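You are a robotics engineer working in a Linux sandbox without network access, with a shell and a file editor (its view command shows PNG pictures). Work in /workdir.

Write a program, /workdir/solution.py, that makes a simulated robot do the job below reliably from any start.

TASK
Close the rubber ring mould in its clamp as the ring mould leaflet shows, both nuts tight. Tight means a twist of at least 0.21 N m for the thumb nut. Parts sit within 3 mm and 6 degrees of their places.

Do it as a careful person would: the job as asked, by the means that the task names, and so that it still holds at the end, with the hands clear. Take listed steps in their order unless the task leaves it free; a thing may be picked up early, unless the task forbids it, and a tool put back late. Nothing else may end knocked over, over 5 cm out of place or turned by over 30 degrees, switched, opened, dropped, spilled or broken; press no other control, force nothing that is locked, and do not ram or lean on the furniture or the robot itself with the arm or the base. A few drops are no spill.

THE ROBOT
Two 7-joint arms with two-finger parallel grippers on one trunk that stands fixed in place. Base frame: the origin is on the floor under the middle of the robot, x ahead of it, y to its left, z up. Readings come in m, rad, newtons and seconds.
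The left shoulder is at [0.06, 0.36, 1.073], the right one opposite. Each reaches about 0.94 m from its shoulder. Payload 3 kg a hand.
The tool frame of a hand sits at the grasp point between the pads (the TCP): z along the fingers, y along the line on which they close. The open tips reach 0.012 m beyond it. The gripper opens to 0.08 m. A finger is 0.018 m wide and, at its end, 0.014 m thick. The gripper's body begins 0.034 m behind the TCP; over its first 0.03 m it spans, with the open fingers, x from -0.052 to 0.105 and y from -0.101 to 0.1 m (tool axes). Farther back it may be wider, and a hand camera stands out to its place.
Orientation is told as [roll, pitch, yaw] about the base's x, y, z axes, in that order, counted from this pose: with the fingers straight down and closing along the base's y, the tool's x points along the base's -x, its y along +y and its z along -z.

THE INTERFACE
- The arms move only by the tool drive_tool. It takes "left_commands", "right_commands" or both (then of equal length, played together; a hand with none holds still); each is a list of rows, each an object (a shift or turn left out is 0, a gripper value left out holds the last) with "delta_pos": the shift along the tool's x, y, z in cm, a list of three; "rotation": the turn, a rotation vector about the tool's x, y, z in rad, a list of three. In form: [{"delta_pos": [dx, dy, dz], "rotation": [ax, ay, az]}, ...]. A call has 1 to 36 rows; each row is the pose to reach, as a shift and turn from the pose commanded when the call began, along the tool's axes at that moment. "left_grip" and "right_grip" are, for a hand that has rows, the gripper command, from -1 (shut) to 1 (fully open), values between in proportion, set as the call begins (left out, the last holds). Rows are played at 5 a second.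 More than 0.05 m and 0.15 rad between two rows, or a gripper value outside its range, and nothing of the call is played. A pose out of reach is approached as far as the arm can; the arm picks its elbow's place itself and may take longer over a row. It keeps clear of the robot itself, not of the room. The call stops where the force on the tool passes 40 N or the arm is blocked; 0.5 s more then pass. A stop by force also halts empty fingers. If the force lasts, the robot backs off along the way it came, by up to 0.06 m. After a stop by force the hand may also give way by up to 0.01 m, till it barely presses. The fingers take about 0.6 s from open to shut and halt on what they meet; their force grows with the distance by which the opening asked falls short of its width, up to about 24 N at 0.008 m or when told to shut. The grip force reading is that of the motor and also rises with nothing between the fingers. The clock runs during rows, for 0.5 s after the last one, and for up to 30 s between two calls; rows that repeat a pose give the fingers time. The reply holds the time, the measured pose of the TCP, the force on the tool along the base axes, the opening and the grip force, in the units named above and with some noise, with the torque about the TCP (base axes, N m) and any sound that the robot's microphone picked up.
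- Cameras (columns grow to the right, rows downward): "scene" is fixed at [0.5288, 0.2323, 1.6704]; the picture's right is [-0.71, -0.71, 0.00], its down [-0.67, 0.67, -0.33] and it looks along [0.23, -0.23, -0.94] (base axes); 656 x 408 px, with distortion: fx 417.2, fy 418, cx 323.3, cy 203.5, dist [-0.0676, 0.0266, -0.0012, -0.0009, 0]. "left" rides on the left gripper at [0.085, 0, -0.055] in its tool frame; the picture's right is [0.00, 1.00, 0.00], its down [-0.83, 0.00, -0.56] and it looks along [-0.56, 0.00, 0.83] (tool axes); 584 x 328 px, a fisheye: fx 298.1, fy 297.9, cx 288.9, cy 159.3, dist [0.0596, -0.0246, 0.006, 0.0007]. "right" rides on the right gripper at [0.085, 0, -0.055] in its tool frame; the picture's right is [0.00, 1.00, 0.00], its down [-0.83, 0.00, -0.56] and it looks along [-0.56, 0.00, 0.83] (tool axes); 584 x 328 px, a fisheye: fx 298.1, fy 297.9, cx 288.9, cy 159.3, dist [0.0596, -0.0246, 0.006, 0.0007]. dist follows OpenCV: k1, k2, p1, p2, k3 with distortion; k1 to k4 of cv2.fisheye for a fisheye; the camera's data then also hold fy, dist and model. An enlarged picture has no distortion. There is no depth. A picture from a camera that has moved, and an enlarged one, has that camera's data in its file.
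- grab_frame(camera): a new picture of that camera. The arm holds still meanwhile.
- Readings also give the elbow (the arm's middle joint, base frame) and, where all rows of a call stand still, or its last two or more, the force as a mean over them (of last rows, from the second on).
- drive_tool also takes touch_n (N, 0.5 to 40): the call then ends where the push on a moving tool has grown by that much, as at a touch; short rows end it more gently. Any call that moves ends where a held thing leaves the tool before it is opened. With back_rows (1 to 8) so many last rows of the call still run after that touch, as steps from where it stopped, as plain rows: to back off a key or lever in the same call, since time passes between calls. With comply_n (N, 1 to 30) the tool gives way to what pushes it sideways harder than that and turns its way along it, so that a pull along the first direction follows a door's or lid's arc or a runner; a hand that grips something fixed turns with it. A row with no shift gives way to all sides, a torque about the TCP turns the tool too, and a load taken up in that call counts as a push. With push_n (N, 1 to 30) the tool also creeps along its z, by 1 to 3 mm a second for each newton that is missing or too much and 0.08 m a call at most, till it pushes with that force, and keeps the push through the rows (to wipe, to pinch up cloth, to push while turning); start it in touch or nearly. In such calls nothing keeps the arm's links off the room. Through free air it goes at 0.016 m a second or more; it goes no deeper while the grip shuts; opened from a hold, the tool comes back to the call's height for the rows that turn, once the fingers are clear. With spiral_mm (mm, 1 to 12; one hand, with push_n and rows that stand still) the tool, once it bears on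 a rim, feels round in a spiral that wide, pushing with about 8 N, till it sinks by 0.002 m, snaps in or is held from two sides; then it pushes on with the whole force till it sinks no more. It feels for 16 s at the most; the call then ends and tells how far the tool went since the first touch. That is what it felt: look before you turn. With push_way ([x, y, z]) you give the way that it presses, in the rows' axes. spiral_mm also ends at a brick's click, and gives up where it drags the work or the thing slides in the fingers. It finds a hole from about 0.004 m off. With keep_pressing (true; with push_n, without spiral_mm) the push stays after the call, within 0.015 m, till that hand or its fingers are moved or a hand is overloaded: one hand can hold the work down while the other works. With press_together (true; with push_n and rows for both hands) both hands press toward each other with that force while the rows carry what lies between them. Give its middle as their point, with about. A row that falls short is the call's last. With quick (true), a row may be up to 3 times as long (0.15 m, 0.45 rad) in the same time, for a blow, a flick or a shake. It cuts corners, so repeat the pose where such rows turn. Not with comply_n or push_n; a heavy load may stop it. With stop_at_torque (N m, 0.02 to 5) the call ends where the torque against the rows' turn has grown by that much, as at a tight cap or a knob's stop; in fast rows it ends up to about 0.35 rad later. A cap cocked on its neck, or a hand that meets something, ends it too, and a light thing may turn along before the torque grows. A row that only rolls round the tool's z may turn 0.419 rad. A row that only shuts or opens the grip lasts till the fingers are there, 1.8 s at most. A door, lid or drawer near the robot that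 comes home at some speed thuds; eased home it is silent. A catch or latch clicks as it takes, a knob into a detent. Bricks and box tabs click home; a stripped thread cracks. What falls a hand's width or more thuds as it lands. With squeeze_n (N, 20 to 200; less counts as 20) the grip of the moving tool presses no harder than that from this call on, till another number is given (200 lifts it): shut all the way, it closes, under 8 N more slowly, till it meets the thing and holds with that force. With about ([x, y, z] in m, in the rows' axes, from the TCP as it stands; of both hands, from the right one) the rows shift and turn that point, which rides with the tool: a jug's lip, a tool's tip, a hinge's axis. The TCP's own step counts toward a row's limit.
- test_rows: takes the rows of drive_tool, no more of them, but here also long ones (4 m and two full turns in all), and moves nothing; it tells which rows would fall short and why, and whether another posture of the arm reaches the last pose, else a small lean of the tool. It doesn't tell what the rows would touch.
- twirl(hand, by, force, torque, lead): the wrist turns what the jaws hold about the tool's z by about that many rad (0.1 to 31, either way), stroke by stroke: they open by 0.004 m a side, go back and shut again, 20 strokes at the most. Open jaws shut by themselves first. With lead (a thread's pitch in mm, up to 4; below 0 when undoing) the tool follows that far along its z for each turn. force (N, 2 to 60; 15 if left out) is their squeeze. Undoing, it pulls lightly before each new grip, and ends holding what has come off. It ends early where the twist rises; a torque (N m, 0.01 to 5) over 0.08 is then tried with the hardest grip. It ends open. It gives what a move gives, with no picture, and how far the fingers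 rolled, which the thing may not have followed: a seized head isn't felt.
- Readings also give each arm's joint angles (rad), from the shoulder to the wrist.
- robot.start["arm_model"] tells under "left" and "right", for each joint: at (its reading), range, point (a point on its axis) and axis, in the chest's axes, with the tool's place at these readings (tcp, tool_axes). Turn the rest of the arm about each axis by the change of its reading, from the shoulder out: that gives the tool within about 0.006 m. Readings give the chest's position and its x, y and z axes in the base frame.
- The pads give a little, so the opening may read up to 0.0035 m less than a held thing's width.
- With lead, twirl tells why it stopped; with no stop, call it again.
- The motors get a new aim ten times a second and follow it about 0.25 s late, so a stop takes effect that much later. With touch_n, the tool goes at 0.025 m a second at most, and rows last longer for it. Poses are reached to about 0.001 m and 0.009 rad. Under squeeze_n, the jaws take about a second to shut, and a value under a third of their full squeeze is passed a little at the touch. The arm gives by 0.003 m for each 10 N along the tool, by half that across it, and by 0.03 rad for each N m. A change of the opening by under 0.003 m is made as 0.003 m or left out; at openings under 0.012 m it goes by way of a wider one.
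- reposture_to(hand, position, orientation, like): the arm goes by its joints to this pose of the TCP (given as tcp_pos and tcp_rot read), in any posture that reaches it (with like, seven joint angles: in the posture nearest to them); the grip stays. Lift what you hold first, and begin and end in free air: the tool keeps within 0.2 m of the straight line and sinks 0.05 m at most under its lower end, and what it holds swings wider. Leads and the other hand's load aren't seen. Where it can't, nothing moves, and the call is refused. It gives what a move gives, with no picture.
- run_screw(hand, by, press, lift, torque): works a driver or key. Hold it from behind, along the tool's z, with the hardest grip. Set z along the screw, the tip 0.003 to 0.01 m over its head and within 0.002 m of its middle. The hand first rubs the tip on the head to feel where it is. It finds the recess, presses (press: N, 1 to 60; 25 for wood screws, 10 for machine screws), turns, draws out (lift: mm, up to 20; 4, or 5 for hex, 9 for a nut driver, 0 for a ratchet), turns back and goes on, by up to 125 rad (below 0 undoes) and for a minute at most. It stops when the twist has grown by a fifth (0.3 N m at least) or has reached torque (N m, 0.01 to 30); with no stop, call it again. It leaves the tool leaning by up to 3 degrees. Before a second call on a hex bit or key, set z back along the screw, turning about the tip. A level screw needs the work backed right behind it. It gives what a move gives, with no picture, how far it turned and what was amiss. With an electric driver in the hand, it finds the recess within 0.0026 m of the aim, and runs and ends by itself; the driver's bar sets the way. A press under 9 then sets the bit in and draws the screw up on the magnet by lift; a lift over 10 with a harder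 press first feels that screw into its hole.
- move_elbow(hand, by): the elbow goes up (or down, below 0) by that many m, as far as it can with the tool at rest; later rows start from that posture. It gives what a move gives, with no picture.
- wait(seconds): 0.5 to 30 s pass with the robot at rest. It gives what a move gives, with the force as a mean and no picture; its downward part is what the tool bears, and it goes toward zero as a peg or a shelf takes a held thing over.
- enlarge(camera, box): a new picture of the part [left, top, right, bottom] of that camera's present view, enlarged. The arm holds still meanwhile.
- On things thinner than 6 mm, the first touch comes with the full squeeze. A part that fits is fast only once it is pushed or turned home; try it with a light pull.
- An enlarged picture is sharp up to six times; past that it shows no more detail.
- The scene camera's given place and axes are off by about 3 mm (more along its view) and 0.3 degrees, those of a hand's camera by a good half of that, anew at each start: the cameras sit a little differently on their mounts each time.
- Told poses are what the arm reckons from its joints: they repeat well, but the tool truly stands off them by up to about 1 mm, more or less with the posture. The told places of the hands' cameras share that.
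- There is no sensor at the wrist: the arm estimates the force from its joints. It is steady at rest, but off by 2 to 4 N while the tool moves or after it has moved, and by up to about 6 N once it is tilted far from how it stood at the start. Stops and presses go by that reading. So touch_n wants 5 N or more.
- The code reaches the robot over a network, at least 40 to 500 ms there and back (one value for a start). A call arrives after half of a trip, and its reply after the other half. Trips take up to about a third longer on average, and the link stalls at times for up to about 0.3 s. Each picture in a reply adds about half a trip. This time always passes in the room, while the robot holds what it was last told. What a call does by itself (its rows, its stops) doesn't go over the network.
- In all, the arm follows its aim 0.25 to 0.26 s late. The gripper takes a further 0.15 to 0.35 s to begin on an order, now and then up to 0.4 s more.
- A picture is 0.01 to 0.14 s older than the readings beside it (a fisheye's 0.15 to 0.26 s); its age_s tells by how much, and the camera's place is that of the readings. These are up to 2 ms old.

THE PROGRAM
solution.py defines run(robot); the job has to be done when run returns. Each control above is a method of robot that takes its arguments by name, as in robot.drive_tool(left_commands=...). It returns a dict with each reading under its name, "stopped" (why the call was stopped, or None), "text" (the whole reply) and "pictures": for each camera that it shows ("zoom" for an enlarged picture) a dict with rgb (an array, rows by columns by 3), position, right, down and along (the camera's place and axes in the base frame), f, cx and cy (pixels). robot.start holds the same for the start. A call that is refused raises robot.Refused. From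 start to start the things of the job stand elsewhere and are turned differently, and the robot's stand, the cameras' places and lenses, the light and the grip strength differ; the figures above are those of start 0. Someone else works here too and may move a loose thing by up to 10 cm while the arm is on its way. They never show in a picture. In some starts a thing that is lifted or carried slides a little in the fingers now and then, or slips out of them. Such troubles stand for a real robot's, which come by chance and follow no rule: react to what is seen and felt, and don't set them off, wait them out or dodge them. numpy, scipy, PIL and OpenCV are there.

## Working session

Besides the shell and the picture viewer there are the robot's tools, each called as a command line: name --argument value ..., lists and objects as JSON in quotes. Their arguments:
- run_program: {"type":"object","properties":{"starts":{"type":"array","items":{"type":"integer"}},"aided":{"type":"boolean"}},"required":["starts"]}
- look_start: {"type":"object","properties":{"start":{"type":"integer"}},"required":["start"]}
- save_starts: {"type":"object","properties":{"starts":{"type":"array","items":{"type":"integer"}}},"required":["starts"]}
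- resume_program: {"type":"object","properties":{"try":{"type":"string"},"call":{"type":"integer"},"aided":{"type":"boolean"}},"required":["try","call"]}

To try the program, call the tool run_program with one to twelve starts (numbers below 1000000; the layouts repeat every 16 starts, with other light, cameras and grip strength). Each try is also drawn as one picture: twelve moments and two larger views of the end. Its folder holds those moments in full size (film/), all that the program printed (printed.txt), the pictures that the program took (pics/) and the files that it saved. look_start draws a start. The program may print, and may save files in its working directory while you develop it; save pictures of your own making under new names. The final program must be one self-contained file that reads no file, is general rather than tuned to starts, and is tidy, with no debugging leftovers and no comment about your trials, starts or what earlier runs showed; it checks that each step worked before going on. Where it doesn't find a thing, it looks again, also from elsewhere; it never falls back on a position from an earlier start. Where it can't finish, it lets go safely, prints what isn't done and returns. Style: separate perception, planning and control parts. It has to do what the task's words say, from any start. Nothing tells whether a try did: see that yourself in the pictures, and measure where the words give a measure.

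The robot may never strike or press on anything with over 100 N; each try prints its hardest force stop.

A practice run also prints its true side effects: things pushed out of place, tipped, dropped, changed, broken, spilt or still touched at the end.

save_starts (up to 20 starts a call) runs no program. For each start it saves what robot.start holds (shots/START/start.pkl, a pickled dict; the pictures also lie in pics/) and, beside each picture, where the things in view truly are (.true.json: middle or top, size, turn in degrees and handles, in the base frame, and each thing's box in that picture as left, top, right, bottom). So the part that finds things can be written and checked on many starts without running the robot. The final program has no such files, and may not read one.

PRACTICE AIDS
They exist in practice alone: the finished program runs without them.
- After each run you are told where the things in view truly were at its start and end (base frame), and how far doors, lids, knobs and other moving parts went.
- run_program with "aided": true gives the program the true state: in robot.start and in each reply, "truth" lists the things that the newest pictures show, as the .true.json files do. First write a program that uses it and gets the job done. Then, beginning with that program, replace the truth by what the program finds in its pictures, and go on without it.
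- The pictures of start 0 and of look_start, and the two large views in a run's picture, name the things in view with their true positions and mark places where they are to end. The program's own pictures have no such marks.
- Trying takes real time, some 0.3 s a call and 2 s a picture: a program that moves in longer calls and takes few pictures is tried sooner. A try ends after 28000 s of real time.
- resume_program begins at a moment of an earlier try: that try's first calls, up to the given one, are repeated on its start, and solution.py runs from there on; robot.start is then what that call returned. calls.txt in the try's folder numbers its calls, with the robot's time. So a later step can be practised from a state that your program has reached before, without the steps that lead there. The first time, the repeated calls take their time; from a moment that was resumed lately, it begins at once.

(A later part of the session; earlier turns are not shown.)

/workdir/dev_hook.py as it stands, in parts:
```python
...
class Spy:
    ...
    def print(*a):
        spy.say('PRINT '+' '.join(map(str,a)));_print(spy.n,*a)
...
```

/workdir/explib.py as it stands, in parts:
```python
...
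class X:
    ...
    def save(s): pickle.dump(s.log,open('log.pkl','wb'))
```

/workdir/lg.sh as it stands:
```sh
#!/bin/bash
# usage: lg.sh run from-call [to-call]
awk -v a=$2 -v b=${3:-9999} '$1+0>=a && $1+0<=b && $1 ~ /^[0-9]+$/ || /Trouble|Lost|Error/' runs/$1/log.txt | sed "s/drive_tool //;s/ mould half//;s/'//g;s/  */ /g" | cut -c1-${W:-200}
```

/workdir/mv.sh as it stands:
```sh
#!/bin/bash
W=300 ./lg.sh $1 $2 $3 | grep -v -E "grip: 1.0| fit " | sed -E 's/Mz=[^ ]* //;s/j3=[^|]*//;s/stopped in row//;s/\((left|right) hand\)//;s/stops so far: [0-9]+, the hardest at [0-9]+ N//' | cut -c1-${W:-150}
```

resume_program --try "025_start55" --call 171 --aided true

```text
start 55: the program crashed; ended at 367 s after 2 calls; force stops 1, the hardest at 276 N; side effects: none; picture: runs/026_start55/film.png
truly, at the start (base frame, m): mould clamp middle [0.688, 0.02, 0.776], turned -165.0 degrees; yellow mould half middle [0.543, -0.004, 0.748], turned 15.0 degrees; pink mould half middle [0.62, -0.116, 0.748], turned -41.0 degrees; pressure plate middle [0.475, 0.147, 0.744], turned -81.0 degrees; slim brass core middle [0.458, 0.262, 0.751], turned -91.0 degrees; stout brass core middle [0.543, -0.119, 0.751], turned 146.0 degrees; brass sprue bush middle [0.71, 0.204, 0.757], turned 140.0 degrees; thumb nut middle [0.471, -0.136, 0.747], turned -5.0 degrees; thumb nut middle [0.745, -0.182, 0.747], turned 157.0 degrees; orange case middle [0.62, 0.305, 0.749], turned -82.0 degrees; bush block middle [0.67, 0.14, 0.75], turned -90.0 degrees; black case middle [0.53, 0.31, 0.749], turned -94.0 degrees; white card box right side middle [0.568, 0.392, 0.741], turned to 0.0 degrees (shut 90.0, open 0.0); white card box right back ear middle [0.651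, 0.392, 0.741], turned to 0.0 degrees (shut 90.0, open 0.0); white card box right front ear middle [0.483, 0.392, 0.741], turned to -0.0 degrees (shut 90.0, open 0.0); white card box right lid wing middle [0.732, 0.402, 0.741], turned to 0.0 degrees (shut 90.0, open 0.0)
truly, at the end (base frame, m): mould clamp middle [0.674, 0.022, 0.776], turned -164.0 degrees; yellow mould half middle [0.674, 0.023, 0.76], turned -164.0 degrees; pink mould half middle [0.674, 0.024, 0.776], turned -164.0 degrees; pressure plate middle [0.673, 0.021, 0.788], turned -164.0 degrees; brass sprue bush middle [0.71, 0.204, 0.757], turned 140.0 degrees; thumb nut middle [0.471, -0.136, 0.747], turned -5.0 degrees; thumb nut middle [0.745, -0.182, 0.747], turned 157.0 degrees; bush block middle [0.67, 0.14, 0.75], turned -90.0 degrees; ring mould leaflet middle [0.919, 0.016, 0.873], turned -87.0 degrees; orange case middle [0.62, 0.305, 0.749], turned -82.0 degrees; black case middle [0.53, 0.31, 0.749], turned -94.0 degrees; white card box right back ear middle [0.651, 0.392, 0.741], turned to 0.0 degrees (shut 90.0, open 0.0); white card box right lid wing middle [0.732, 0.402, 0.741], turned to 0.0 degrees (shut 90.0, open 0.0); white card box right side middle [0.568, 0.392, 0.741], turned to 0.0 degrees (shut 90.0, open 0.0); white card box right front ear middle [0.483, 0.392, 0.741], turned to -0.0 degrees (shut 90.0, open 0.0)
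truly, parts that move: white card box right side turns from 90 (shut) to 0 (open) degrees: 0 at the start, 0 to 0 on the way, 0 at the end; white card box right back ear turns from 90 (shut) to 0 (open) degrees: 0 at the start, 0 to 0 on the way, 0 at the end; white card box right front ear turns from 90 (shut) to 0 (open) degrees: -0 at the start, -0 to -0 on the way, -0 at the end; white card box right lid wing turns from 90 (shut) to 0 (open) degrees: 0 at the start, 0 to 0 on the way, 0 at the end; white card box inner wall turns from 90 (shut) to 0 (open) degrees: 0 at the start, 0 to 0 on the way, 0 at the end; white card box wall top turns from 90 (shut) to 0 (open) degrees: -0 at the start, -0 to -0 on the way, -0 at the end; white card box front wall turns from 90 (shut) to 0 (open) degrees: -0 at the start, -0 to -0 on the way, -0 at the end; white card box left front ear turns from 90 (shut) to 0 (open) degrees: -0 at the start, -0 to -0 on the way, -0 at the end
start 366.2 [674.3  22.7 798.6] [0.002, 0.002, -2.862] [1.2, 0.2, -0.8] [-0.02, 0.2, 0.11] 0.0517 stopped in row 12 (left hand): the force on the tool changed by as much as was asked; the commanded pose now lies on the row's line, as far along as the tool got
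    mould clamp [0.673, 0.022, 0.776] -164.0 0
    pressure plate [0.673, 0.022, 0.788] -164.0 0
press 367.1 [688.2  28.9 809.4] [-0.007, 0.045, -2.888] [0.1, 0.0, -0.7] [0.02, 0.0, 0.04] 0.0357 stopped in row 2 (left hand): the force on the tool passed its limit at 276 N (the readings are from after the stop); the commanded pose is now the measured one
    mould clamp [0.674, 0.022, 0.776] -164.0 0
    pressure plate [0.673, 0.021, 0.788] -164.0 0
time: 367.1
left_tcp_pos: [0.6882, 0.0289, 0.8094]
left_tcp_rot: [-0.007, 0.045, -2.888]
left_contact_force: [0.1, 0.0, -0.7]
left_mean force: [4.96, 2.83, 5.35]
left_moment: [0.02, 0.0, 0.04]
left_gripper_width: 0.0357
left_grip_force: 0.1
left_joint angles: [0.112, 0.894, 0.468, 1.517, -0.545, 0.833, -2.094]
left_elbow: [0.346, 0.2901, 1.214]
right_tcp_pos: [0.3821, -0.5008, 1.0728]
right_tcp_rot: [0.002, 0.004, 0.003]
right_contact_force: [-0.3, 0.0, 0.9]
right_mean force: [-0.35, 0.7, 2.44]
right_moment: [-0.12, -0.16, -0.13]
right_gripper_width: 0.0796
right_grip_force: 0.1
right_joint angles: [-0.541, -0.621, 0.119, 2.651, 0.079, 1.114, -0.482]
right_elbow: [-0.0359, -0.2911, 1.378]
left joints allow a turn about the tool's z of: [1.745, -4.887]
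chest position: [-0.0, -0.0001, 1.0729]
chest axes: [[1.0, -0.0001, 0.0001], [0.0001, 1.0, 0.0001], [-0.0001, -0.0001, 1.0]]
stops so far: 1, the hardest at 276 N
stopped in row 2 (left hand): the force on the tool passed its limit at 276 N (the readings are from after the stop); the commanded pose is now the measured one
Traceback (most recent call last):
  File "solution.py", line 10, in run
    r=robot.grab_frame(camera='left');show(r,'pic')
                                      ~~~~^^^^^^^^^
  File "solution.py", line 3, in show
    print(tag,r['time'],np.round(np.array(r['left_tcp_pos'])*1e3,1),r['left_tcp_rot'],r['left_contact_force'],r['left_moment'],r['left_gripper_width'],r['stopped'])
              ~^^^^^^^^
KeyError: 'time'
```

```bash
cd /workdir; cat > solution.py <<'E'
import numpy as np
def show(r,tag):
    print(tag,r.get('time'),np.round(np.array(r['left_tcp_pos'])*1e3,1),r['left_tcp_rot'],r['left_contact_force'],r['left_moment'],r['left_gripper_width'],r['left_grip_force'],r['stopped'])
def run(robot):
    show(robot.start,'start')
    z=[{"delta_pos":[0,0,0],"rotation":[0,0,0]}]
    for i in range(3):
        r=robot.wait(seconds=0.5);show(r,'wait')
    robot.grab_frame(camera='left')
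    for f in (4.0,8.0,12.0,12.0):
        r=robot.drive_tool(left_commands=z*5,push_n=f,push_way=[0,0,1]);show(r,f'press{f}')
        if r['stopped']: break
    robot.grab_frame(camera='left')
E
```

```text
(no output)
```

resume_program --try "025_start55" --call 171

```text
start 55: the program ran to its end; ended at 371 s after 6 calls; force stops 1, the hardest at 274 N; side effects: none; picture: runs/027_start55/film.png
truly, at the start (base frame, m): mould clamp middle [0.688, 0.02, 0.776], turned -165.0 degrees; yellow mould half middle [0.543, -0.004, 0.748], turned 15.0 degrees; pink mould half middle [0.62, -0.116, 0.748], turned -41.0 degrees; pressure plate middle [0.475, 0.147, 0.744], turned -81.0 degrees; slim brass core middle [0.458, 0.262, 0.751], turned -91.0 degrees; stout brass core middle [0.543, -0.119, 0.751], turned 146.0 degrees; brass sprue bush middle [0.71, 0.204, 0.757], turned 140.0 degrees; thumb nut middle [0.471, -0.136, 0.747], turned -5.0 degrees; thumb nut middle [0.745, -0.182, 0.747], turned 157.0 degrees; orange case middle [0.62, 0.305, 0.749], turned -82.0 degrees; bush block middle [0.67, 0.14, 0.75], turned -90.0 degrees; black case middle [0.53, 0.31, 0.749], turned -94.0 degrees; white card box right side middle [0.568, 0.392, 0.741], turned to 0.0 degrees (shut 90.0, open 0.0); white card box right back ear middle [0.651, 0.392, 0.741], turned to 0.0 degrees (shut 90.0, open 0.0); white card box right front ear middle [0.483, 0.392, 0.741], turned to -0.0 degrees (shut 90.0, open 0.0); white card box right lid wing middle [0.732, 0.402, 0.741], turned to 0.0 degrees (shut 90.0, open 0.0)
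truly, at the end (base frame, m): mould clamp middle [0.674, 0.022, 0.776], turned -164.0 degrees; yellow mould half middle [0.674, 0.023, 0.76], turned -164.0 degrees; pink mould half middle [0.674, 0.024, 0.776], turned -164.0 degrees; pressure plate middle [0.673, 0.022, 0.788], turned -164.0 degrees; brass sprue bush middle [0.71, 0.204, 0.757], turned 140.0 degrees; thumb nut middle [0.471, -0.136, 0.747], turned -5.0 degrees; thumb nut middle [0.745, -0.182, 0.747], turned 157.0 degrees; bush block middle [0.67, 0.14, 0.75], turned -90.0 degrees; ring mould leaflet middle [0.919, 0.016, 0.873], turned -87.0 degrees; orange case middle [0.62, 0.305, 0.749], turned -82.0 degrees; black case middle [0.53, 0.31, 0.749], turned -94.0 degrees; white card box right back ear middle [0.651, 0.392, 0.741], turned to 0.0 degrees (shut 90.0, open 0.0); white card box right lid wing middle [0.732, 0.402, 0.741], turned to 0.0 degrees (shut 90.0, open 0.0); white card box right side middle [0.568, 0.392, 0.741], turned to 0.0 degrees (shut 90.0, open 0.0); white card box right front ear middle [0.483, 0.392, 0.741], turned to -0.0 degrees (shut 90.0, open 0.0)
truly, parts that move: white card box right side turns from 90 (shut) to 0 (open) degrees: 0 at the start, 0 to 0 on the way, 0 at the end; white card box right back ear turns from 90 (shut) to 0 (open) degrees: 0 at the start, 0 to 0 on the way, 0 at the end; white card box right front ear turns from 90 (shut) to 0 (open) degrees: -0 at the start, -0 to -0 on the way, -0 at the end; white card box right lid wing turns from 90 (shut) to 0 (open) degrees: 0 at the start, 0 to 0 on the way, 0 at the end
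start 366.2 [674.3  22.7 798.6] [0.002, 0.002, -2.862] [1.2, 0.2, -0.8] [-0.02, 0.2, 0.11] 0.0517 42.9 stopped in row 12 (left hand): the force on the tool changed by as much as was asked; the commanded pose now lies on the row's line, as far along as the tool got
wait 367.3 [674.3  22.7 798.6] [0.002, 0.0, -2.862] [1.1, 0.4, -0.2] [-0.01, 0.21, 0.12] 0.0517 43.2 None
wait 368.3 [674.3  22.7 798.6] [0.002, 0.0, -2.862] [0.9, 0.4, -0.1] [-0.02, 0.19, 0.13] 0.0517 43.2 None
wait 369.4 [674.3  22.7 798.6] [0.002, 0.0, -2.862] [1.1, 0.4, -0.2] [-0.01, 0.2, 0.12] 0.0517 43.2 None
press4.0 370.7 [692.4  31.8 815.1] [-0.004, 0.045, -2.886] [0.0, 2.0, 0.7] [-0.17, 0.04, 0.23] 0.0315 0.1 stopped in row 4 (left hand): the force on the tool passed its limit at 274 N (the readings are from after the stop); the commanded pose is now the measured one
```

```bash
cd /workdir; cat > solution.py <<'E'
import numpy as np
def show(r,tag):
    print(tag,r.get('time'),np.round(np.array(r['left_tcp_pos'])*1e3,1),r['left_tcp_rot'],r['left_contact_force'],r['left_moment'],r['left_gripper_width'],r['left_grip_force'],r['stopped'])
def run(robot):
    show(robot.start,'start')
    row=lambda z:[{"delta_pos":[0,0,z],"rotation":[0,0,0]}]
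    robot.enlarge(camera='left',box=[130,20,450,320])
    for z in (0,0,0.03,0.03,0.03,0.03,0.03,0.03,0.05,0.05,0.05,0.05,0.05,0.05):
        r=robot.drive_tool(left_commands=row(z)*3);show(r,f'row{z}')
        if r['stopped']: break
    robot.enlarge(camera='left',box=[130,20,450,320])
E
```

```text
(no output)
```

resume_program --try "025_start55" --call 171

```text
start 55: the program ran to its end; ended at 380 s after 14 calls; force stops 1, the hardest at 99 N; side effects: mould plate is still touched; picture: runs/028_start55/film.png
truly, at the start (base frame, m): mould clamp middle [0.688, 0.02, 0.776], turned -165.0 degrees; yellow mould half middle [0.543, -0.004, 0.748], turned 15.0 degrees; pink mould half middle [0.62, -0.116, 0.748], turned -41.0 degrees; pressure plate middle [0.475, 0.147, 0.744], turned -81.0 degrees; slim brass core middle [0.458, 0.262, 0.751], turned -91.0 degrees; stout brass core middle [0.543, -0.119, 0.751], turned 146.0 degrees; brass sprue bush middle [0.71, 0.204, 0.757], turned 140.0 degrees; thumb nut middle [0.471, -0.136, 0.747], turned -5.0 degrees; thumb nut middle [0.745, -0.182, 0.747], turned 157.0 degrees; orange case middle [0.62, 0.305, 0.749], turned -82.0 degrees; bush block middle [0.67, 0.14, 0.75], turned -90.0 degrees; black case middle [0.53, 0.31, 0.749], turned -94.0 degrees; white card box right side middle [0.568, 0.392, 0.741], turned to 0.0 degrees (shut 90.0, open 0.0); white card box right back ear middle [0.651, 0.392, 0.741], turned to 0.0 degrees (shut 90.0, open 0.0); white card box right front ear middle [0.483, 0.392, 0.741], turned to -0.0 degrees (shut 90.0, open 0.0); white card box right lid wing middle [0.732, 0.402, 0.741], turned to 0.0 degrees (shut 90.0, open 0.0)
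truly, at the end (base frame, m): mould clamp middle [0.676, 0.022, 0.776], turned -164.0 degrees; yellow mould half middle [0.677, 0.023, 0.76], turned -164.0 degrees; pink mould half middle [0.677, 0.022, 0.776], turned -163.0 degrees; pressure plate middle [0.675, 0.023, 0.791], turned -164.0 degrees; brass sprue bush middle [0.71, 0.204, 0.757], turned 140.0 degrees; thumb nut middle [0.471, -0.136, 0.747], turned -5.0 degrees; thumb nut middle [0.745, -0.182, 0.747], turned 157.0 degrees; bush block middle [0.67, 0.14, 0.75], turned -90.0 degrees; ring mould leaflet middle [0.919, 0.016, 0.873], turned -87.0 degrees; orange case middle [0.62, 0.305, 0.749], turned -82.0 degrees; black case middle [0.53, 0.31, 0.749], turned -94.0 degrees; white card box right back ear middle [0.651, 0.392, 0.741], turned to 0.0 degrees (shut 90.0, open 0.0); white card box right lid wing middle [0.732, 0.402, 0.741], turned to 0.0 degrees (shut 90.0, open 0.0); white card box right side middle [0.568, 0.392, 0.741], turned to 0.0 degrees (shut 90.0, open 0.0); white card box right front ear middle [0.483, 0.392, 0.741], turned to -0.0 degrees (shut 90.0, open 0.0)
truly, parts that move: white card box right side turns from 90 (shut) to 0 (open) degrees: 0 at the start, 0 to 0 on the way, 0 at the end; white card box right back ear turns from 90 (shut) to 0 (open) degrees: 0 at the start, 0 to 0 on the way, 0 at the end; white card box right front ear turns from 90 (shut) to 0 (open) degrees: -0 at the start, -0 to -0 on the way, -0 at the end; white card box right lid wing turns from 90 (shut) to 0 (open) degrees: 0 at the start, 0 to 0 on the way, 0 at the end
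start 366.2 [674.3  22.7 798.6] [0.002, 0.002, -2.862] [1.2, 0.2, -0.8] [-0.02, 0.2, 0.11] 0.0517 42.9 stopped in row 12 (left hand): the force on the tool changed by as much as was asked; the commanded pose now lies on the row's line, as far along as the tool got
row0 367.5 [674.3  22.7 798.6] [0.002, 0.0, -2.862] [1.0, 0.3, -0.1] [0.0, 0.21, 0.12] 0.0517 43.2 None
row0 368.6 [674.3  22.7 798.6] [0.002, 0.0, -2.862] [1.0, 0.3, -0.1] [0.0, 0.2, 0.13] 0.0517 43.2 None
row0.03 369.8 [674.3  22.7 798.6] [0.002, 0.0, -2.862] [1.1, 0.5, -0.3] [-0.01, 0.22, 0.12] 0.0517 42.6 None
row0.03 371.0 [674.3  22.7 798.6] [0.002, 0.0, -2.862] [0.5, 0.8, 2.1] [-0.01, 0.21, 0.13] 0.0517 43.1 None
row0.03 372.1 [674.3  22.7 798.6] [0.002, 0.0, -2.862] [0.5, 0.7, 2.1] [0.0, 0.2, 0.12] 0.0517 43.1 None
row0.03 373.3 [674.3  22.6 798.6] [0.002, 0.0, -2.862] [0.7, 0.6, 2.0] [0.01, 0.23, 0.12] 0.0517 42.6 None
row0.03 374.4 [674.3  22.6 798.6] [0.002, 0.0, -2.862] [0.7, 0.7, 2.0] [0.0, 0.22, 0.12] 0.0517 43.2 None
row0.03 375.6 [674.4  22.6 798.6] [0.002, 0.0, -2.862] [-0.2, 1.0, 4.1] [0.02, 0.23, 0.12] 0.0517 42.8 None
row0.05 376.8 [674.4  22.6 798.6] [0.002, 0.0, -2.862] [0.0, 1.0, 3.9] [0.02, 0.23, 0.12] 0.0517 43.2 None
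row0.05 377.9 [674.4  22.5 798.6] [0.002, 0.0, -2.862] [-0.8, 1.5, 5.9] [0.03, 0.26, 0.14] 0.0517 43.3 None
row0.05 379.1 [674.4  22.4 798.6] [0.002, 0.0, -2.862] [-0.7, 1.3, 5.9] [0.04, 0.26, 0.12] 0.0517 43.1 None
row0.05 380.1 [676.3  23.5 798.4] [0.002, 0.002, -2.861] [2.7, -1.7, -1.9] [0.0, -0.06, 0.25] 0.0519 43.1 stopped in row 3 (left hand): the force on the tool passed its limit at 99 N (the readings are from after the stop); the commanded pose is now the measured one
```

```bash
cd /workdir; ls runs/028_start55/pics runs/028_start55/film | tail -30; python - <<'E'
from PIL import Image
import glob
fs=sorted(glob.glob('runs/028_start55/pics/*_zoom.png'))[-2:]+sorted(glob.glob('runs/028_start55/pics/*_scene.png'))[-2:]
print(fs)
ims=[Image.open(f).convert('RGB').resize((700,660)) for f in fs[:2]]
W=Image.new('RGB',(1400,660))
for i,im in enumerate(ims): W.paste(im,(700*i,0))
W.save('v/a.png')
E
```

```text
runs/028_start55/film:
00_363s.png
01_363s.png
02_363s.png
03_363s.png
04_363s.png
05_363s.png
06_380s.png
07_380s.png
08_380s.png
09_380s.png
10_380s.png
11_380s.png

runs/028_start55/pics:
205_zoom.json
205_zoom.png
218_zoom.json
218_zoom.png
['runs/028_start55/pics/205_zoom.png', 'runs/028_start55/pics/218_zoom.png']
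```

View /workdir/v/a.png

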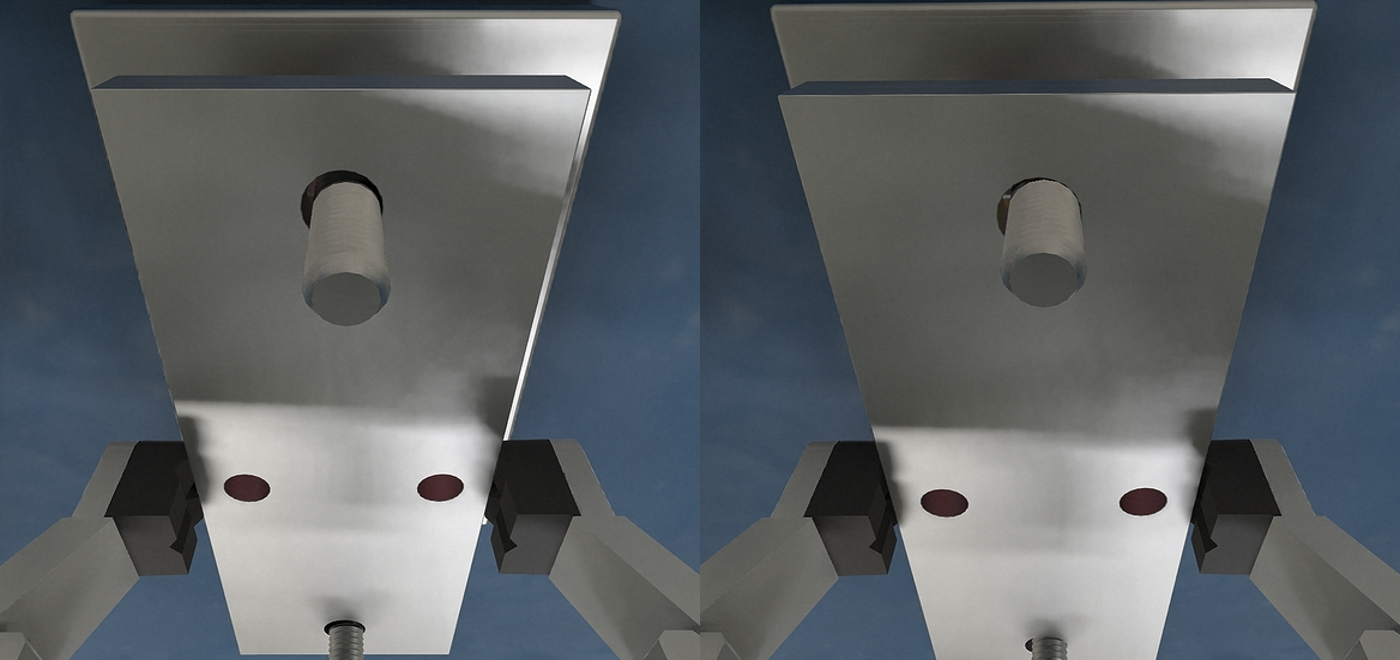

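View /workdir/runs/028_start55/film.png

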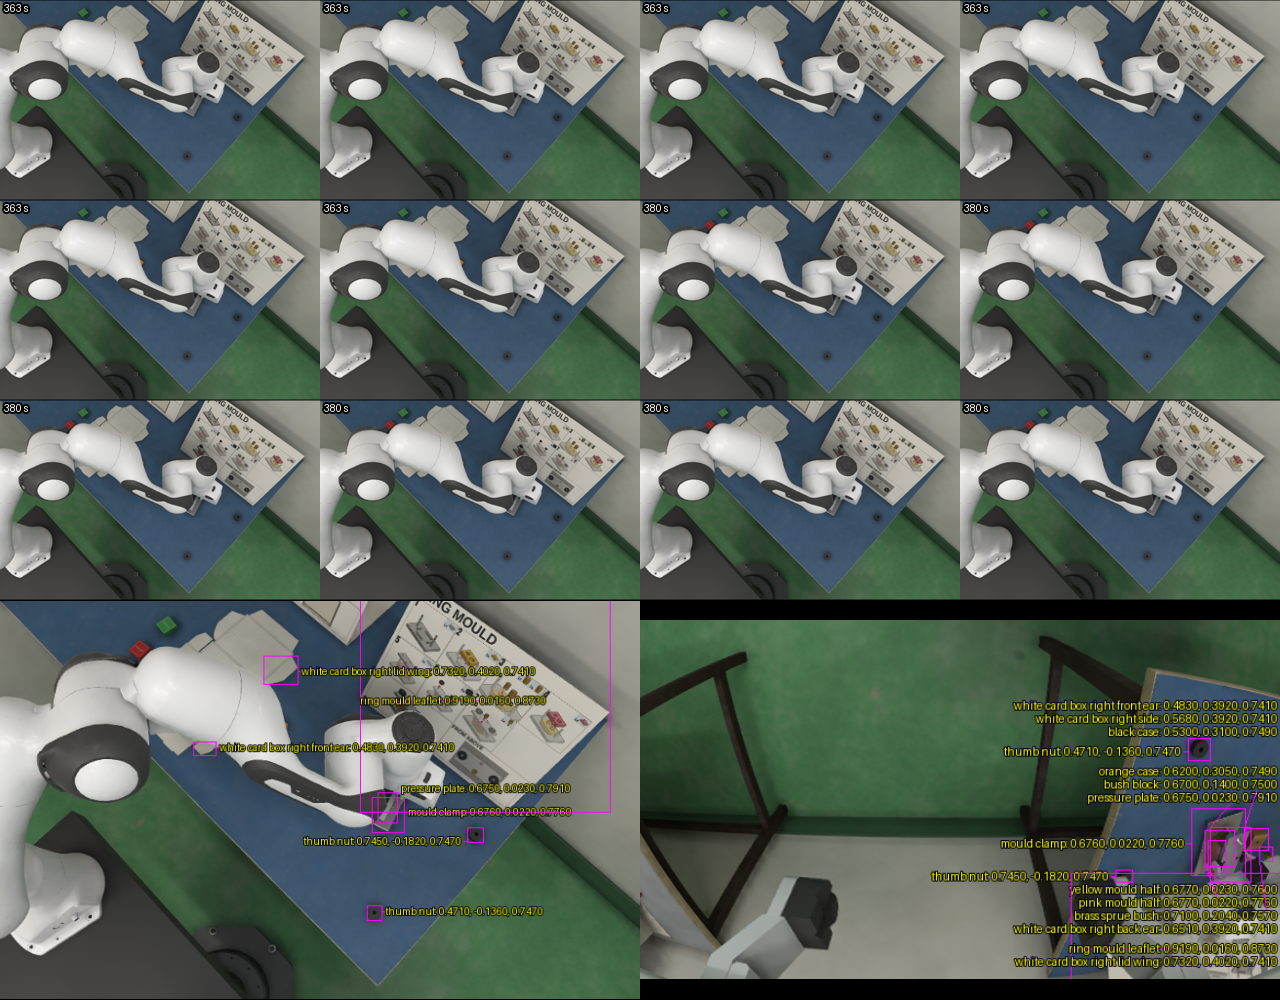

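```bash
cd /workdir; for r in runs/02[25]_*; do grep -H "passed its limit\|blocked" $r/log.txt | sed "s/drive_tool //;s/'//g;s/  */ /g;s/(the readings.*//;s/runs.//;s/.log.txt//;s/the force on the tool passed its limit//;s/j3=.*ez=[0-9.]*//" | cut -c1-220; done; W=220 ./lg.sh 025_start59 0 | grep -B8 -A3 "passed its" | cut -c1-200
```

```text
022_start40: 74 139 l n=3 {touch_n: 7.0} p=[565.2 9.1 777.4] F=[-1.1 -0.8 0.5] Mz=-0.16 w=47.4  | stops so far: 1, the hardest at 40 N stopped in row 3 (left hand):  at 40 N 
022_start44:209 344 r n=5 {push_n: 12.0} p=[693. -77. 797.5] F=[-0.9 0.8 2.5] Mz=-0.01 w=51.6  | stops so far: 1, the hardest at 40 N stopped in row 5 (right hand):  at 40 N 
025_start52:320 1163 l n=5 {push_n: 14.0, spiral_mm: 3} p=[732. 134.7 819.9] F=[-2.9 1.9 6.2] Mz=0.16 w=14.7  | the left tool went since the first touch: [0.0015, 0.0024, 0.0002] stopped in row 5 (left hand):  at 40 N 
025_start52:331 1191 l n=3 {} p=[734.9 132.3 820. ] F=[-0.5 1.6 0.3] Mz=0.21 w=14.7  | stopped in row 3 (left hand):  at 40 N 
025_start54:217 593 r n=5 {push_n: 12.0} p=[743.8 -43.5 796.1] F=[ 1.6 3.4 -2.2] Mz=0.01 w=51.9  | stopped in row 5 (right hand):  at 40 N 
025_start55:172 367 l n=5 {push_n: 12.0} p=[688.2 28.9 809. ] F=[-0.2 0.1 -0.3] Mz=-0.02 w=35.7  | stopped in row 2 (left hand):  at 276 N 
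025_start58:280 1161 l n=5 {push_n: 14.0, spiral_mm: 3} p=[618.5 107.1 819.9] F=[ 0.2 -3. -0.4] Mz=0.02 w=15.0  | the left tool went since the first touch: [-0.0015, 0.0029, -0.0016] stopped in row 5 (left hand):  at 40 
025_start58:433 1545 l n=5 {push_n: 12.0} p=[613.6 111.9 820.3] F=[ 1.9 -1.6 0.7] Mz=0.06 w=15.0  | stopped in row 3 (left hand):  at 40 N 
025_start58:435 1556 l n=5 {push_n: 14.0, spiral_mm: 3} p=[610.8 109.1 820.4] F=[ 2. -3.6 1.3] Mz=0.16 w=15.0  | the left tool went since the first touch: [-0.0029, -0.0029, 0.0001] stopped in row 5 (left hand):  at 40 N
025_start58:442 1574 l n=5 {push_n: 14.0, spiral_mm: 3} p=[612. 109.9 820.2] F=[-0.3 -1.5 3.5] Mz=0.10 w=15.0  | the left tool went since the first touch: [0.0012, -0.0017, 0.0003] stopped in row 5 (left hand):  at 40 N 
025_start59:129 261 r n=17 {push_n: 24.0} p=[683.3 -19.1 783.9] F=[-1.8 -0.5 2.8] Mz=0.05 w=48.1  | stopped in row 5 (right hand):  at 54 N 
124 254 r n=3 {} p=[682. -18.7 802. ] F=[-0.4 0.6 -1.3] Mz=0.05 w=48.1 j3=0.56 j7=-0.60 ez=1.20 | 
125 255 r n=3 {} p=[682.7 -18.2 801.8] F=[-0.9 1.2 -0.8] Mz=0.04 w=48.1 j3=0.56 j7=-0.60 ez=1.20 | 
126 257 r n=8 {touch_n: 7.0} p=[683. -18.1 798. ] F=[-0.5 0.9 0.3] Mz=0.10 w=47.8 j3=0.56 j7=-0.60 ez=1.20 | stopped in row 5 (right hand): TOUCH
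127 259 r n=5 {push_n: 12.0} p=[683.3 -17.9 797.5] F=[-3. -0.6 11.2] Mz=0.03 w=47.8 j3=0.56 j7=-0.61 ez=1.20 | 
128 259 fit pink v1 sup=1.00 d=[ 0. -0.1 0.1] r=[-0. -0.1 0. ] 
128 259 fit clamp v1 sup=0.79 d=[-0.1 -0.5 0.1] r=[-0. -0. 0.] 
128 259 fit clamp v1 sup=0.86 d=[-0. 0. 0.] r=[-0. -0. -0.] 
128 259 MEAS slid=[ 0. -0.1 0.1] off=[ 0.7 1. 13.4] r=[-0.3 0. -0. ]
129 261 r n=17 {push_n: 24.0} p=[683.3 -19.1 783.9] F=[-1.8 -0.5 2.8] Mz=0.05 w=48.1 j3=0.54 j7=-0.59 ez=1.19 | stopped in row 5 (right hand): the force on the tool passed its limit at 54 N (the readi
130 261 fit pink v1 sup=1.00 d=[-0.1 0.1 0.2] r=[-0.3 0. 0.1] 
130 261 fit clamp v1 sup=0.81 d=[-0.1 0.3 0.1] r=[0. 0. 0.] 
130 261 fit clamp v1 sup=0.84 d=[-0. -0.1 0. ] r=[-0. -0. -0.] 
```

```bash
cd /workdir; W=170 ./mv.sh 025_start52 296 345 | cut -c1-170
```

```text
296 1095 l n=4 {} p=[731.2 132.6 839.3] F=[-1.5 1.7 0.6] w=14.7 | 
297 1095 MEAS slid=[-0.1 0.1 -0. ] off=[-0.5 0.1 35.3] r=[-0.1 0.5 -0.1]
297 1095 push_home 
298 1096 l n=3 {} p=[731.9 133. 826.4] F=[-2.6 1.6 0.3] w=14.7 | 
299 1098 l n=9 {touch_n: 7.0} p=[732.3 132.4 813.6] F=[-1.1 1. 1.5] w=14.7 |  7 : TOUCH
300 1100 l n=5 {push_n: 12.0} p=[732.4 132.6 811.8] F=[-5.2 1.4 10.5] w=14.7 | 
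301 1100 MEAS slid=[-0.7 -0.1 0.2] off=[ 0.3 -0.3 8.3] r=[-0.3 0.6 -0.2]
302 1118 l n=5 {push_n: 14.0, spiral_mm: 3} p=[733.2 133.1 805.8] F=[-2.4 2.7 9.2] w=14.7 | the left tool went since the first touch: [0.0008, 0.0007, -0.006]
303 1118 MEAS slid=[-2.7 -0.5 2. ] off=[-0.9 0.3 4.3] r=[-1. 5.5 -1.2]
304 1120 l n=5 {push_n: 24.0} p=[734.4 133.5 804.3] F=[-6.8 4.6 23.3] w=14.7 | 
305 1120 MEAS slid=[-2. -0.7 2. ] off=[-1.3 -0.2 5. ] r=[-1.3 5.6 -0.4]
306 1122 l n=4 {} p=[731.5 133.2 809.2] F=[ -3.6 0.8 -12.6] w=14.7 | 
307 1124 l n=3 {} p=[736. 133. 838.7] F=[-0.7 0.8 3.2] w=14.7 | 
308 1125 l n=3 {} p=[733.7 133.3 822.7] F=[-1. 1. 4.2] w=14.7 | 
309 1127 l n=3 {} p=[733.7 132.9 822.5] F=[-0.7 1.9 4.1] w=14.7 | 
310 1128 l n=9 {touch_n: 7.0} p=[733.5 132.4 822.5] F=[-0.4 1.3 1.4] w=14.7 |  2 : TOUCH
311 1130 l n=5 {push_n: 12.0} p=[734.5 133.1 821.7] F=[-2.9 2.2 10.8] w=14.7 | 
312 1130 MEAS slid=[ 5.6 1.2 -1.4] off=[ 7.2 1.1 20.7] r=[ 1.9 -7.2 0.3]
313 1147 l n=5 {push_n: 14.0, spiral_mm: 3} p=[733.8 129.9 819.7] F=[1.2 1.7 6.7] w=14.7 | the left tool went since the first touch: [-0.0005, -0.0029, -0.0015]
314 1147 MEAS slid=[-0.5 0.3 2. ] off=[ 6.2 -1.8 20.7] r=[ 1.2 -6.6 0.1]
315 1149 l n=3 {} p=[733.5 130.8 824.5] F=[-1.1 1.7 0.3] w=14.7 | 
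316 1150 l n=3 {} p=[730.3 132.4 822.4] F=[-0.7 1.7 0.4] w=14.7 | 
317 1152 l n=10 {touch_n: 7.0} p=[730.4 132.2 820. ] F=[-1.1 2. 1. ] w=14.7 |  3 : TOUCH
318 1153 l n=5 {push_n: 12.0} p=[730.6 132.1 819.8] F=[-3. 1.6 11.7] w=14.7 | 
319 1153 MEAS slid=[-1.4 -0.6 2.2] off=[-1.6 -0.9 22.8] r=[ 0.5 -3. 0.1]
320 1163 l n=5 {push_n: 14.0, spiral_mm: 3} p=[732. 134.7 819.9] F=[-2.9 1.9 6.2] w=14.7 | the left tool went since the first touch: [0.0015, 0.0024, 0.0002]  5 : the for
321 1163 MEAS slid=[-0.3 -0.1 0.1] off=[-0.6 1.6 23. ] r=[ 0.5 -2.5 0.1]
322 1165 l n=3 {} p=[732.9 134.8 823.4] F=[-1.3 1.5 0. ] w=14.7 | 
323 1166 l n=3 {} p=[733.3 134.2 820.3] F=[-1.2 1.9 1.3] w=14.7 | 
324 1167 l n=10 {touch_n: 7.0} p=[733.6 134.1 819.9] F=[-0.8 1.7 1.8] w=14.7 |  2 : TOUCH
325 1169 l n=5 {push_n: 12.0} p=[733.8 133.8 819.8] F=[-2. 2.9 11.1] w=14.7 | 
326 1169 MEAS slid=[ 1.9 0.8 -2.5] off=[ 2.2 1.3 20.5] r=[-0.5 2. 0.1]
327 1186 l n=5 {push_n: 14.0, spiral_mm: 3} p=[734.3 132.9 819.8] F=[-0.3 4.2 8.4] w=14.7 | the left tool went since the first touch: [0.0006, -0.001, -0.0001]
328 1186 MEAS slid=[-2.6 -0.8 3.5] off=[-0.1 -0.2 24.1] r=[ 0.4 -1.1 0.9]
329 1189 l n=3 {} p=[733. 131.5 820.3] F=[-0.3 1.9 0.8] w=14.7 | 
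330 1190 l n=3 {} p=[734.4 133.4 824.6] F=[-0.4 1.5 -0.1] w=14.7 | 
331 1191 l n=3 {} p=[734.9 132.3 820. ] F=[-0.5 1.6 0.3] w=14.7 |  3 : the force on the tool passed its limit at 40 N (the readings are from after the stop); the commande
331 1191 PRINT Set back: the left hand met something on its way.
331 1191 put_back 
332 1193 l n=7 {} p=[734.7 132.2 851.4] F=[0.3 2. 0.1] w=14.7 | 
333 1196 l n=11 {} p=[530.5 130.2 851.4] F=[0.2 1.8 1.3] w=14.7 | 
334 1203 l n=31 {touch_n: 7.0} p=[530.7 129.8 768.3] F=[-1.1 1.7 2. ] w=14.7 |  31 : TOUCH
335 1206 l n=12 {left_grip: -0.54} p=[530.7 129.8 768.4] F=[-1.1 1.7 2.2] w=17.9 | 
336 1207 l n=1 {left_grip: -0.43} p=[530.7 129.8 768.4] F=[-1. 1.7 2.2] w=22.7 | 
337 1210 l n=10 {} p=[530.8 129.7 844.3] F=[-0.1 1.4 1. ] w=22.7 | 
339 1216 reposture_to l n=0 {hand: left, position: [0.3818, 0.4998, 1.0733], orientation: [0.002, 0.002, 0.003], like: [-0.41, -0.5, 0.0, 2.5, 0.0, 1.1, -0.41]} p=[ 381.5
```

```bash
cd /workdir; cat > bushlog.py <<'E'
import re,sys,glob
name=sys.argv[1]
for r in sys.argv[2:]:
  for d in sorted(glob.glob(f'runs/{r}*')):
    on=False;out=[]
    for l in open(d+'/log.txt'):
        if 'carry_out' in l:
            if on and out: print(d[5:],' '.join(out))
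            on=name in l and 'host=None' not in l;out=[]
            if on: out=[l.split()[0], re.search('tilt=.*',l).group(0)]
        elif on:
            if 'MEAS' in l:
                o=re.search(r'off=\[(.*?)\] r=\[(.*?)\]',l);a=[float(x) for x in o.group(1).split()];b=[float(x) for x in o.group(2).split()]
                out.append(f"({a[0]:.1f},{a[1]:.1f},{a[2]:.1f}|{(b[0]**2+b[1]**2)**.5:.0f}°)")
            elif 'push_n' in l:
                F=[float(x) for x in re.search(r'F=\[(.*?)\]',l).group(1).split()]
                out.append(('S' if 'spiral' in l else 'P'+re.search(r"push_n': (\d+)",l).group(1))+f"f{(F[0]**2+F[1]**2)**.5:.0f}"+('!' if 'limit' in l else ''))
            elif 'INPLACE' in l: out.append('IN'+re.search(r'(True|False)',l).group(1)[0]+re.search(r'\[\((?:np.float64\()?([-0-9.]+)',l).group(1))
            elif 'PRINT' in l: out.append('##'+l.split('PRINT')[1].strip()[10:40]);on=False;print(d[5:],' '.join(out)[:520])
    if on and out: print(d[5:],' '.join(out)[:520])
E
python bushlog.py "sprue bush" 021 022 025
```

```text
022_start32 273 tilt=0.20 (-0.7,0.0,35.1|0°) P12f3 (-4.8,0.0,1.0|1°) ##is closed and both nuts are ti
022_start33 392 tilt=0.00 (-0.1,0.1,35.4|1°) P12f6 (0.6,-0.9,-0.8|0°) ##is closed and both nuts are ti
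022_start41 366 tilt=0.00 (0.1,0.3,34.1|1°) P12f0 (0.5,-1.1,5.6|0°) Sf2 (-1.7,-1.2,3.7|1°) P25f10 (-0.9,-1.4,1.3|1°) ##is closed and both nuts are ti
022_start44 322 tilt=0.00 (0.1,-0.3,35.4|1°) P12f2 (0.2,0.1,5.4|0°) Sf8 (-0.1,0.4,0.1|0°) ##is closed and both nuts are ti
025_start50 270 tilt=[0.0, 0.0] ##the part slipped out of the fi
025_start50 289 tilt=[0.0, 0.0] (0.1,1.2,34.7|1°) P12f4 (0.5,0.5,-0.1|0°) INT-0.0 ##is closed and both nuts are ti
025_start51 272 tilt=[0.0, 0.0] (-0.7,-0.3,34.7|0°) P12f3 (0.7,-0.4,-0.4|0°) INT-0.8 ##is closed and both nuts are ti
025_start52 287 tilt=[0.0, 0.0] (-0.5,0.1,35.3|1°) P12f5 (0.3,-0.3,8.3|1°) Sf4 (-0.9,0.3,4.3|6°) P24f8 (-1.3,-0.2,5.0|6°) P12f4 (7.2,1.1,20.7|7°) Sf2 (6.2,-1.8,20.7|7°) P12f3 (-1.6,-0.9,22.8|3°) Sf3! (-0.6,1.6,23.0|3°) P12f4 (2.2,1.3,20.5|2°) Sf4 (-0.1,-0.2,24.1|1°) ##the left hand met something on
025_start52 348 tilt=[0.0, 0.0] ##new: the sprue bush lies other
025_start52 380 tilt=[0.0, 0.0] (0.7,-0.1,35.3|1°) P12f3 (0.3,0.2,10.8|0°) Sf2 (-0.8,1.0,5.6|4°) P24f7 (-0.2,0.7,4.3|5°) P12f6 (0.7,-1.1,19.6|0°) Sf4 (-0.4,0.1,10.7|2°) P24f4 (-0.2,0.6,4.9|7°) P12f4 (0.5,-0.8,12.0|1°) Sf3 (-0.2,0.1,5.9|0°) P24f4 (-0.1,0.3,3.9|3°) P12f4 (-0.9,1.3,20.3|2°) Sf4 (-0.8,0.3,20.4|5°) P12f4 (1.3,-0.6,20.2|0°) Sf15 (-4.5,2.4,19.0|12°) P12f5 (1.7,1.2,18.6|0°) Sf3 (2.3,5.6,6.7|8°) P24f7 (2.9,5.6,5.6|8°) P12f5 (-2.3,-0.0,20.2|0°) Sf5 (-3.1,-0.1,20.5|1°) ##the sprue bush does not go hom
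025_start52 474 tilt=[0.0, 0.0] (-0.8,1.1,34.5|1°) P12f6 (-0.5,-0.1,11.0|0°) Sf2 (-1.1,1.2,0.5|1°) INT-0.8 ##is closed and both nuts are ti
025_start53 275 tilt=[0.0, 0.0] (-0.6,1.0,34.6|1°) P12f3 (0.7,-0.5,11.3|1°) Sf1 (-0.8,0.9,1.1|0°) INT-0.3 ##is closed and both nuts are ti
025_start54 377 tilt=[0.35, 0.35] (-0.7,1.1,35.1|0°) P12f1 (-0.9,-0.1,10.9|6°) Sf1 (-1.8,-0.5,5.6|4°) P24f9 (-0.8,-0.8,3.8|5°) P12f3 (-6.8,0.5,19.0|20°) Sf2 (-16.3,2.4,19.0|43°) P24f5 ##the sprue bush has shifted in 
025_start58 254 tilt=[0.0, 0.0] (-0.4,0.0,35.1|1°) P12f2 (0.5,-0.9,6.5|2°) Sf2 (-6.3,-1.9,4.8|2°) P24f4 (-4.3,-1.9,3.1|1°) P12f2 (6.9,0.3,19.7|1°) Sf3! (4.5,3.2,19.6|2°) P12f3 (0.0,-0.6,5.3|0°) Sf3 (0.8,-0.3,3.1|6°) P24f9 (-1.2,-0.6,6.0|9°) P12f6 (-1.1,0.9,7.2|8°) Sf15 (-0.8,0.3,3.7|2°) P24f12 (-0.5,0.7,3.2|2°) P12f3 (2.5,-2.6,20.2|2°) Sf2 (3.3,-3.2,20.1|4°) P12f2 (2.1,-0.3,20.1|1°) Sf2 (-0.8,5.6,5.3|3°) P24f8 (-0.6,5.5,4.4|3°) P12f4 (-1.8,0.8,20.0|1°) Sf3 (-1.0,5.8,6.0|1°) P24f10 (0.2,6.0,3.1|1°) ##the sprue bush does not go 
025_start58 345 tilt=[0.0, 0.0] ##the part slipped out of the fi
025_start58 364 tilt=[0.0, 0.0] (1.0,-0.3,34.6|0°) P12f3 (-0.1,0.3,5.8|3°) Sf3 (-1.3,1.4,3.1|7°) P24f6 (-1.3,1.1,2.9|6°) P12f2 (3.3,-0.9,19.8|4°) Sf4 (-1.2,-0.2,5.8|3°) P24f8 (0.1,-0.8,3.5|3°) P12f2 (-0.6,0.2,5.6|0°) Sf4 (-1.3,0.9,4.5|4°) P24f8 (-0.6,0.3,3.7|5°) P12f5 (-1.3,-0.2,8.1|1°) Sf10 (-1.6,-0.5,3.9|4°) P24f6 (-1.0,-0.8,2.9|4°) P12f2 (-0.7,-2.0,20.4|2°) Sf3 (-7.5,-1.8,5.4|6°) P24f8 (-7.3,-1.9,3.7|6°) P12f2! (2.4,-0.4,20.2|0°) Sf4! (-0.8,-3.3,20.2|0°) P12f4 (-1.3,-0.7,19.9|1°) Sf2! (-0.5,-2.4,20.6|2°) ##the sprue bush do
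025_start58 460 tilt=[0.0, 0.0] (-0.5,-0.7,35.5|1°) P12f2 (-0.1,0.3,5.7|0°) Sf2 (-0.9,1.3,2.0|3°) INT2.2 ##is closed and both nuts are ti
025_start59 264 tilt=[0.0, 0.0] (-0.9,0.4,35.2|0°) P12f2 (1.0,0.6,-0.5|0°) INT-0.4 ##is closed and both nuts are ti
025_start62 248 tilt=[0.0, 0.0] (-0.6,0.4,34.9|1°) P12f2 (0.2,-0.5,19.9|0°) Sf1 (0.9,2.0,11.8|3°) P24f1 (1.1,1.9,0.5|2°) INT-0.5 ##is closed and both nuts are ti
025_start63 302 tilt=[0.5, 0.5] (-0.2,-0.1,33.7|0°) P12f2 (0.9,-0.5,0.4|0°) INT-0.8 ##is closed and both nuts are ti
```

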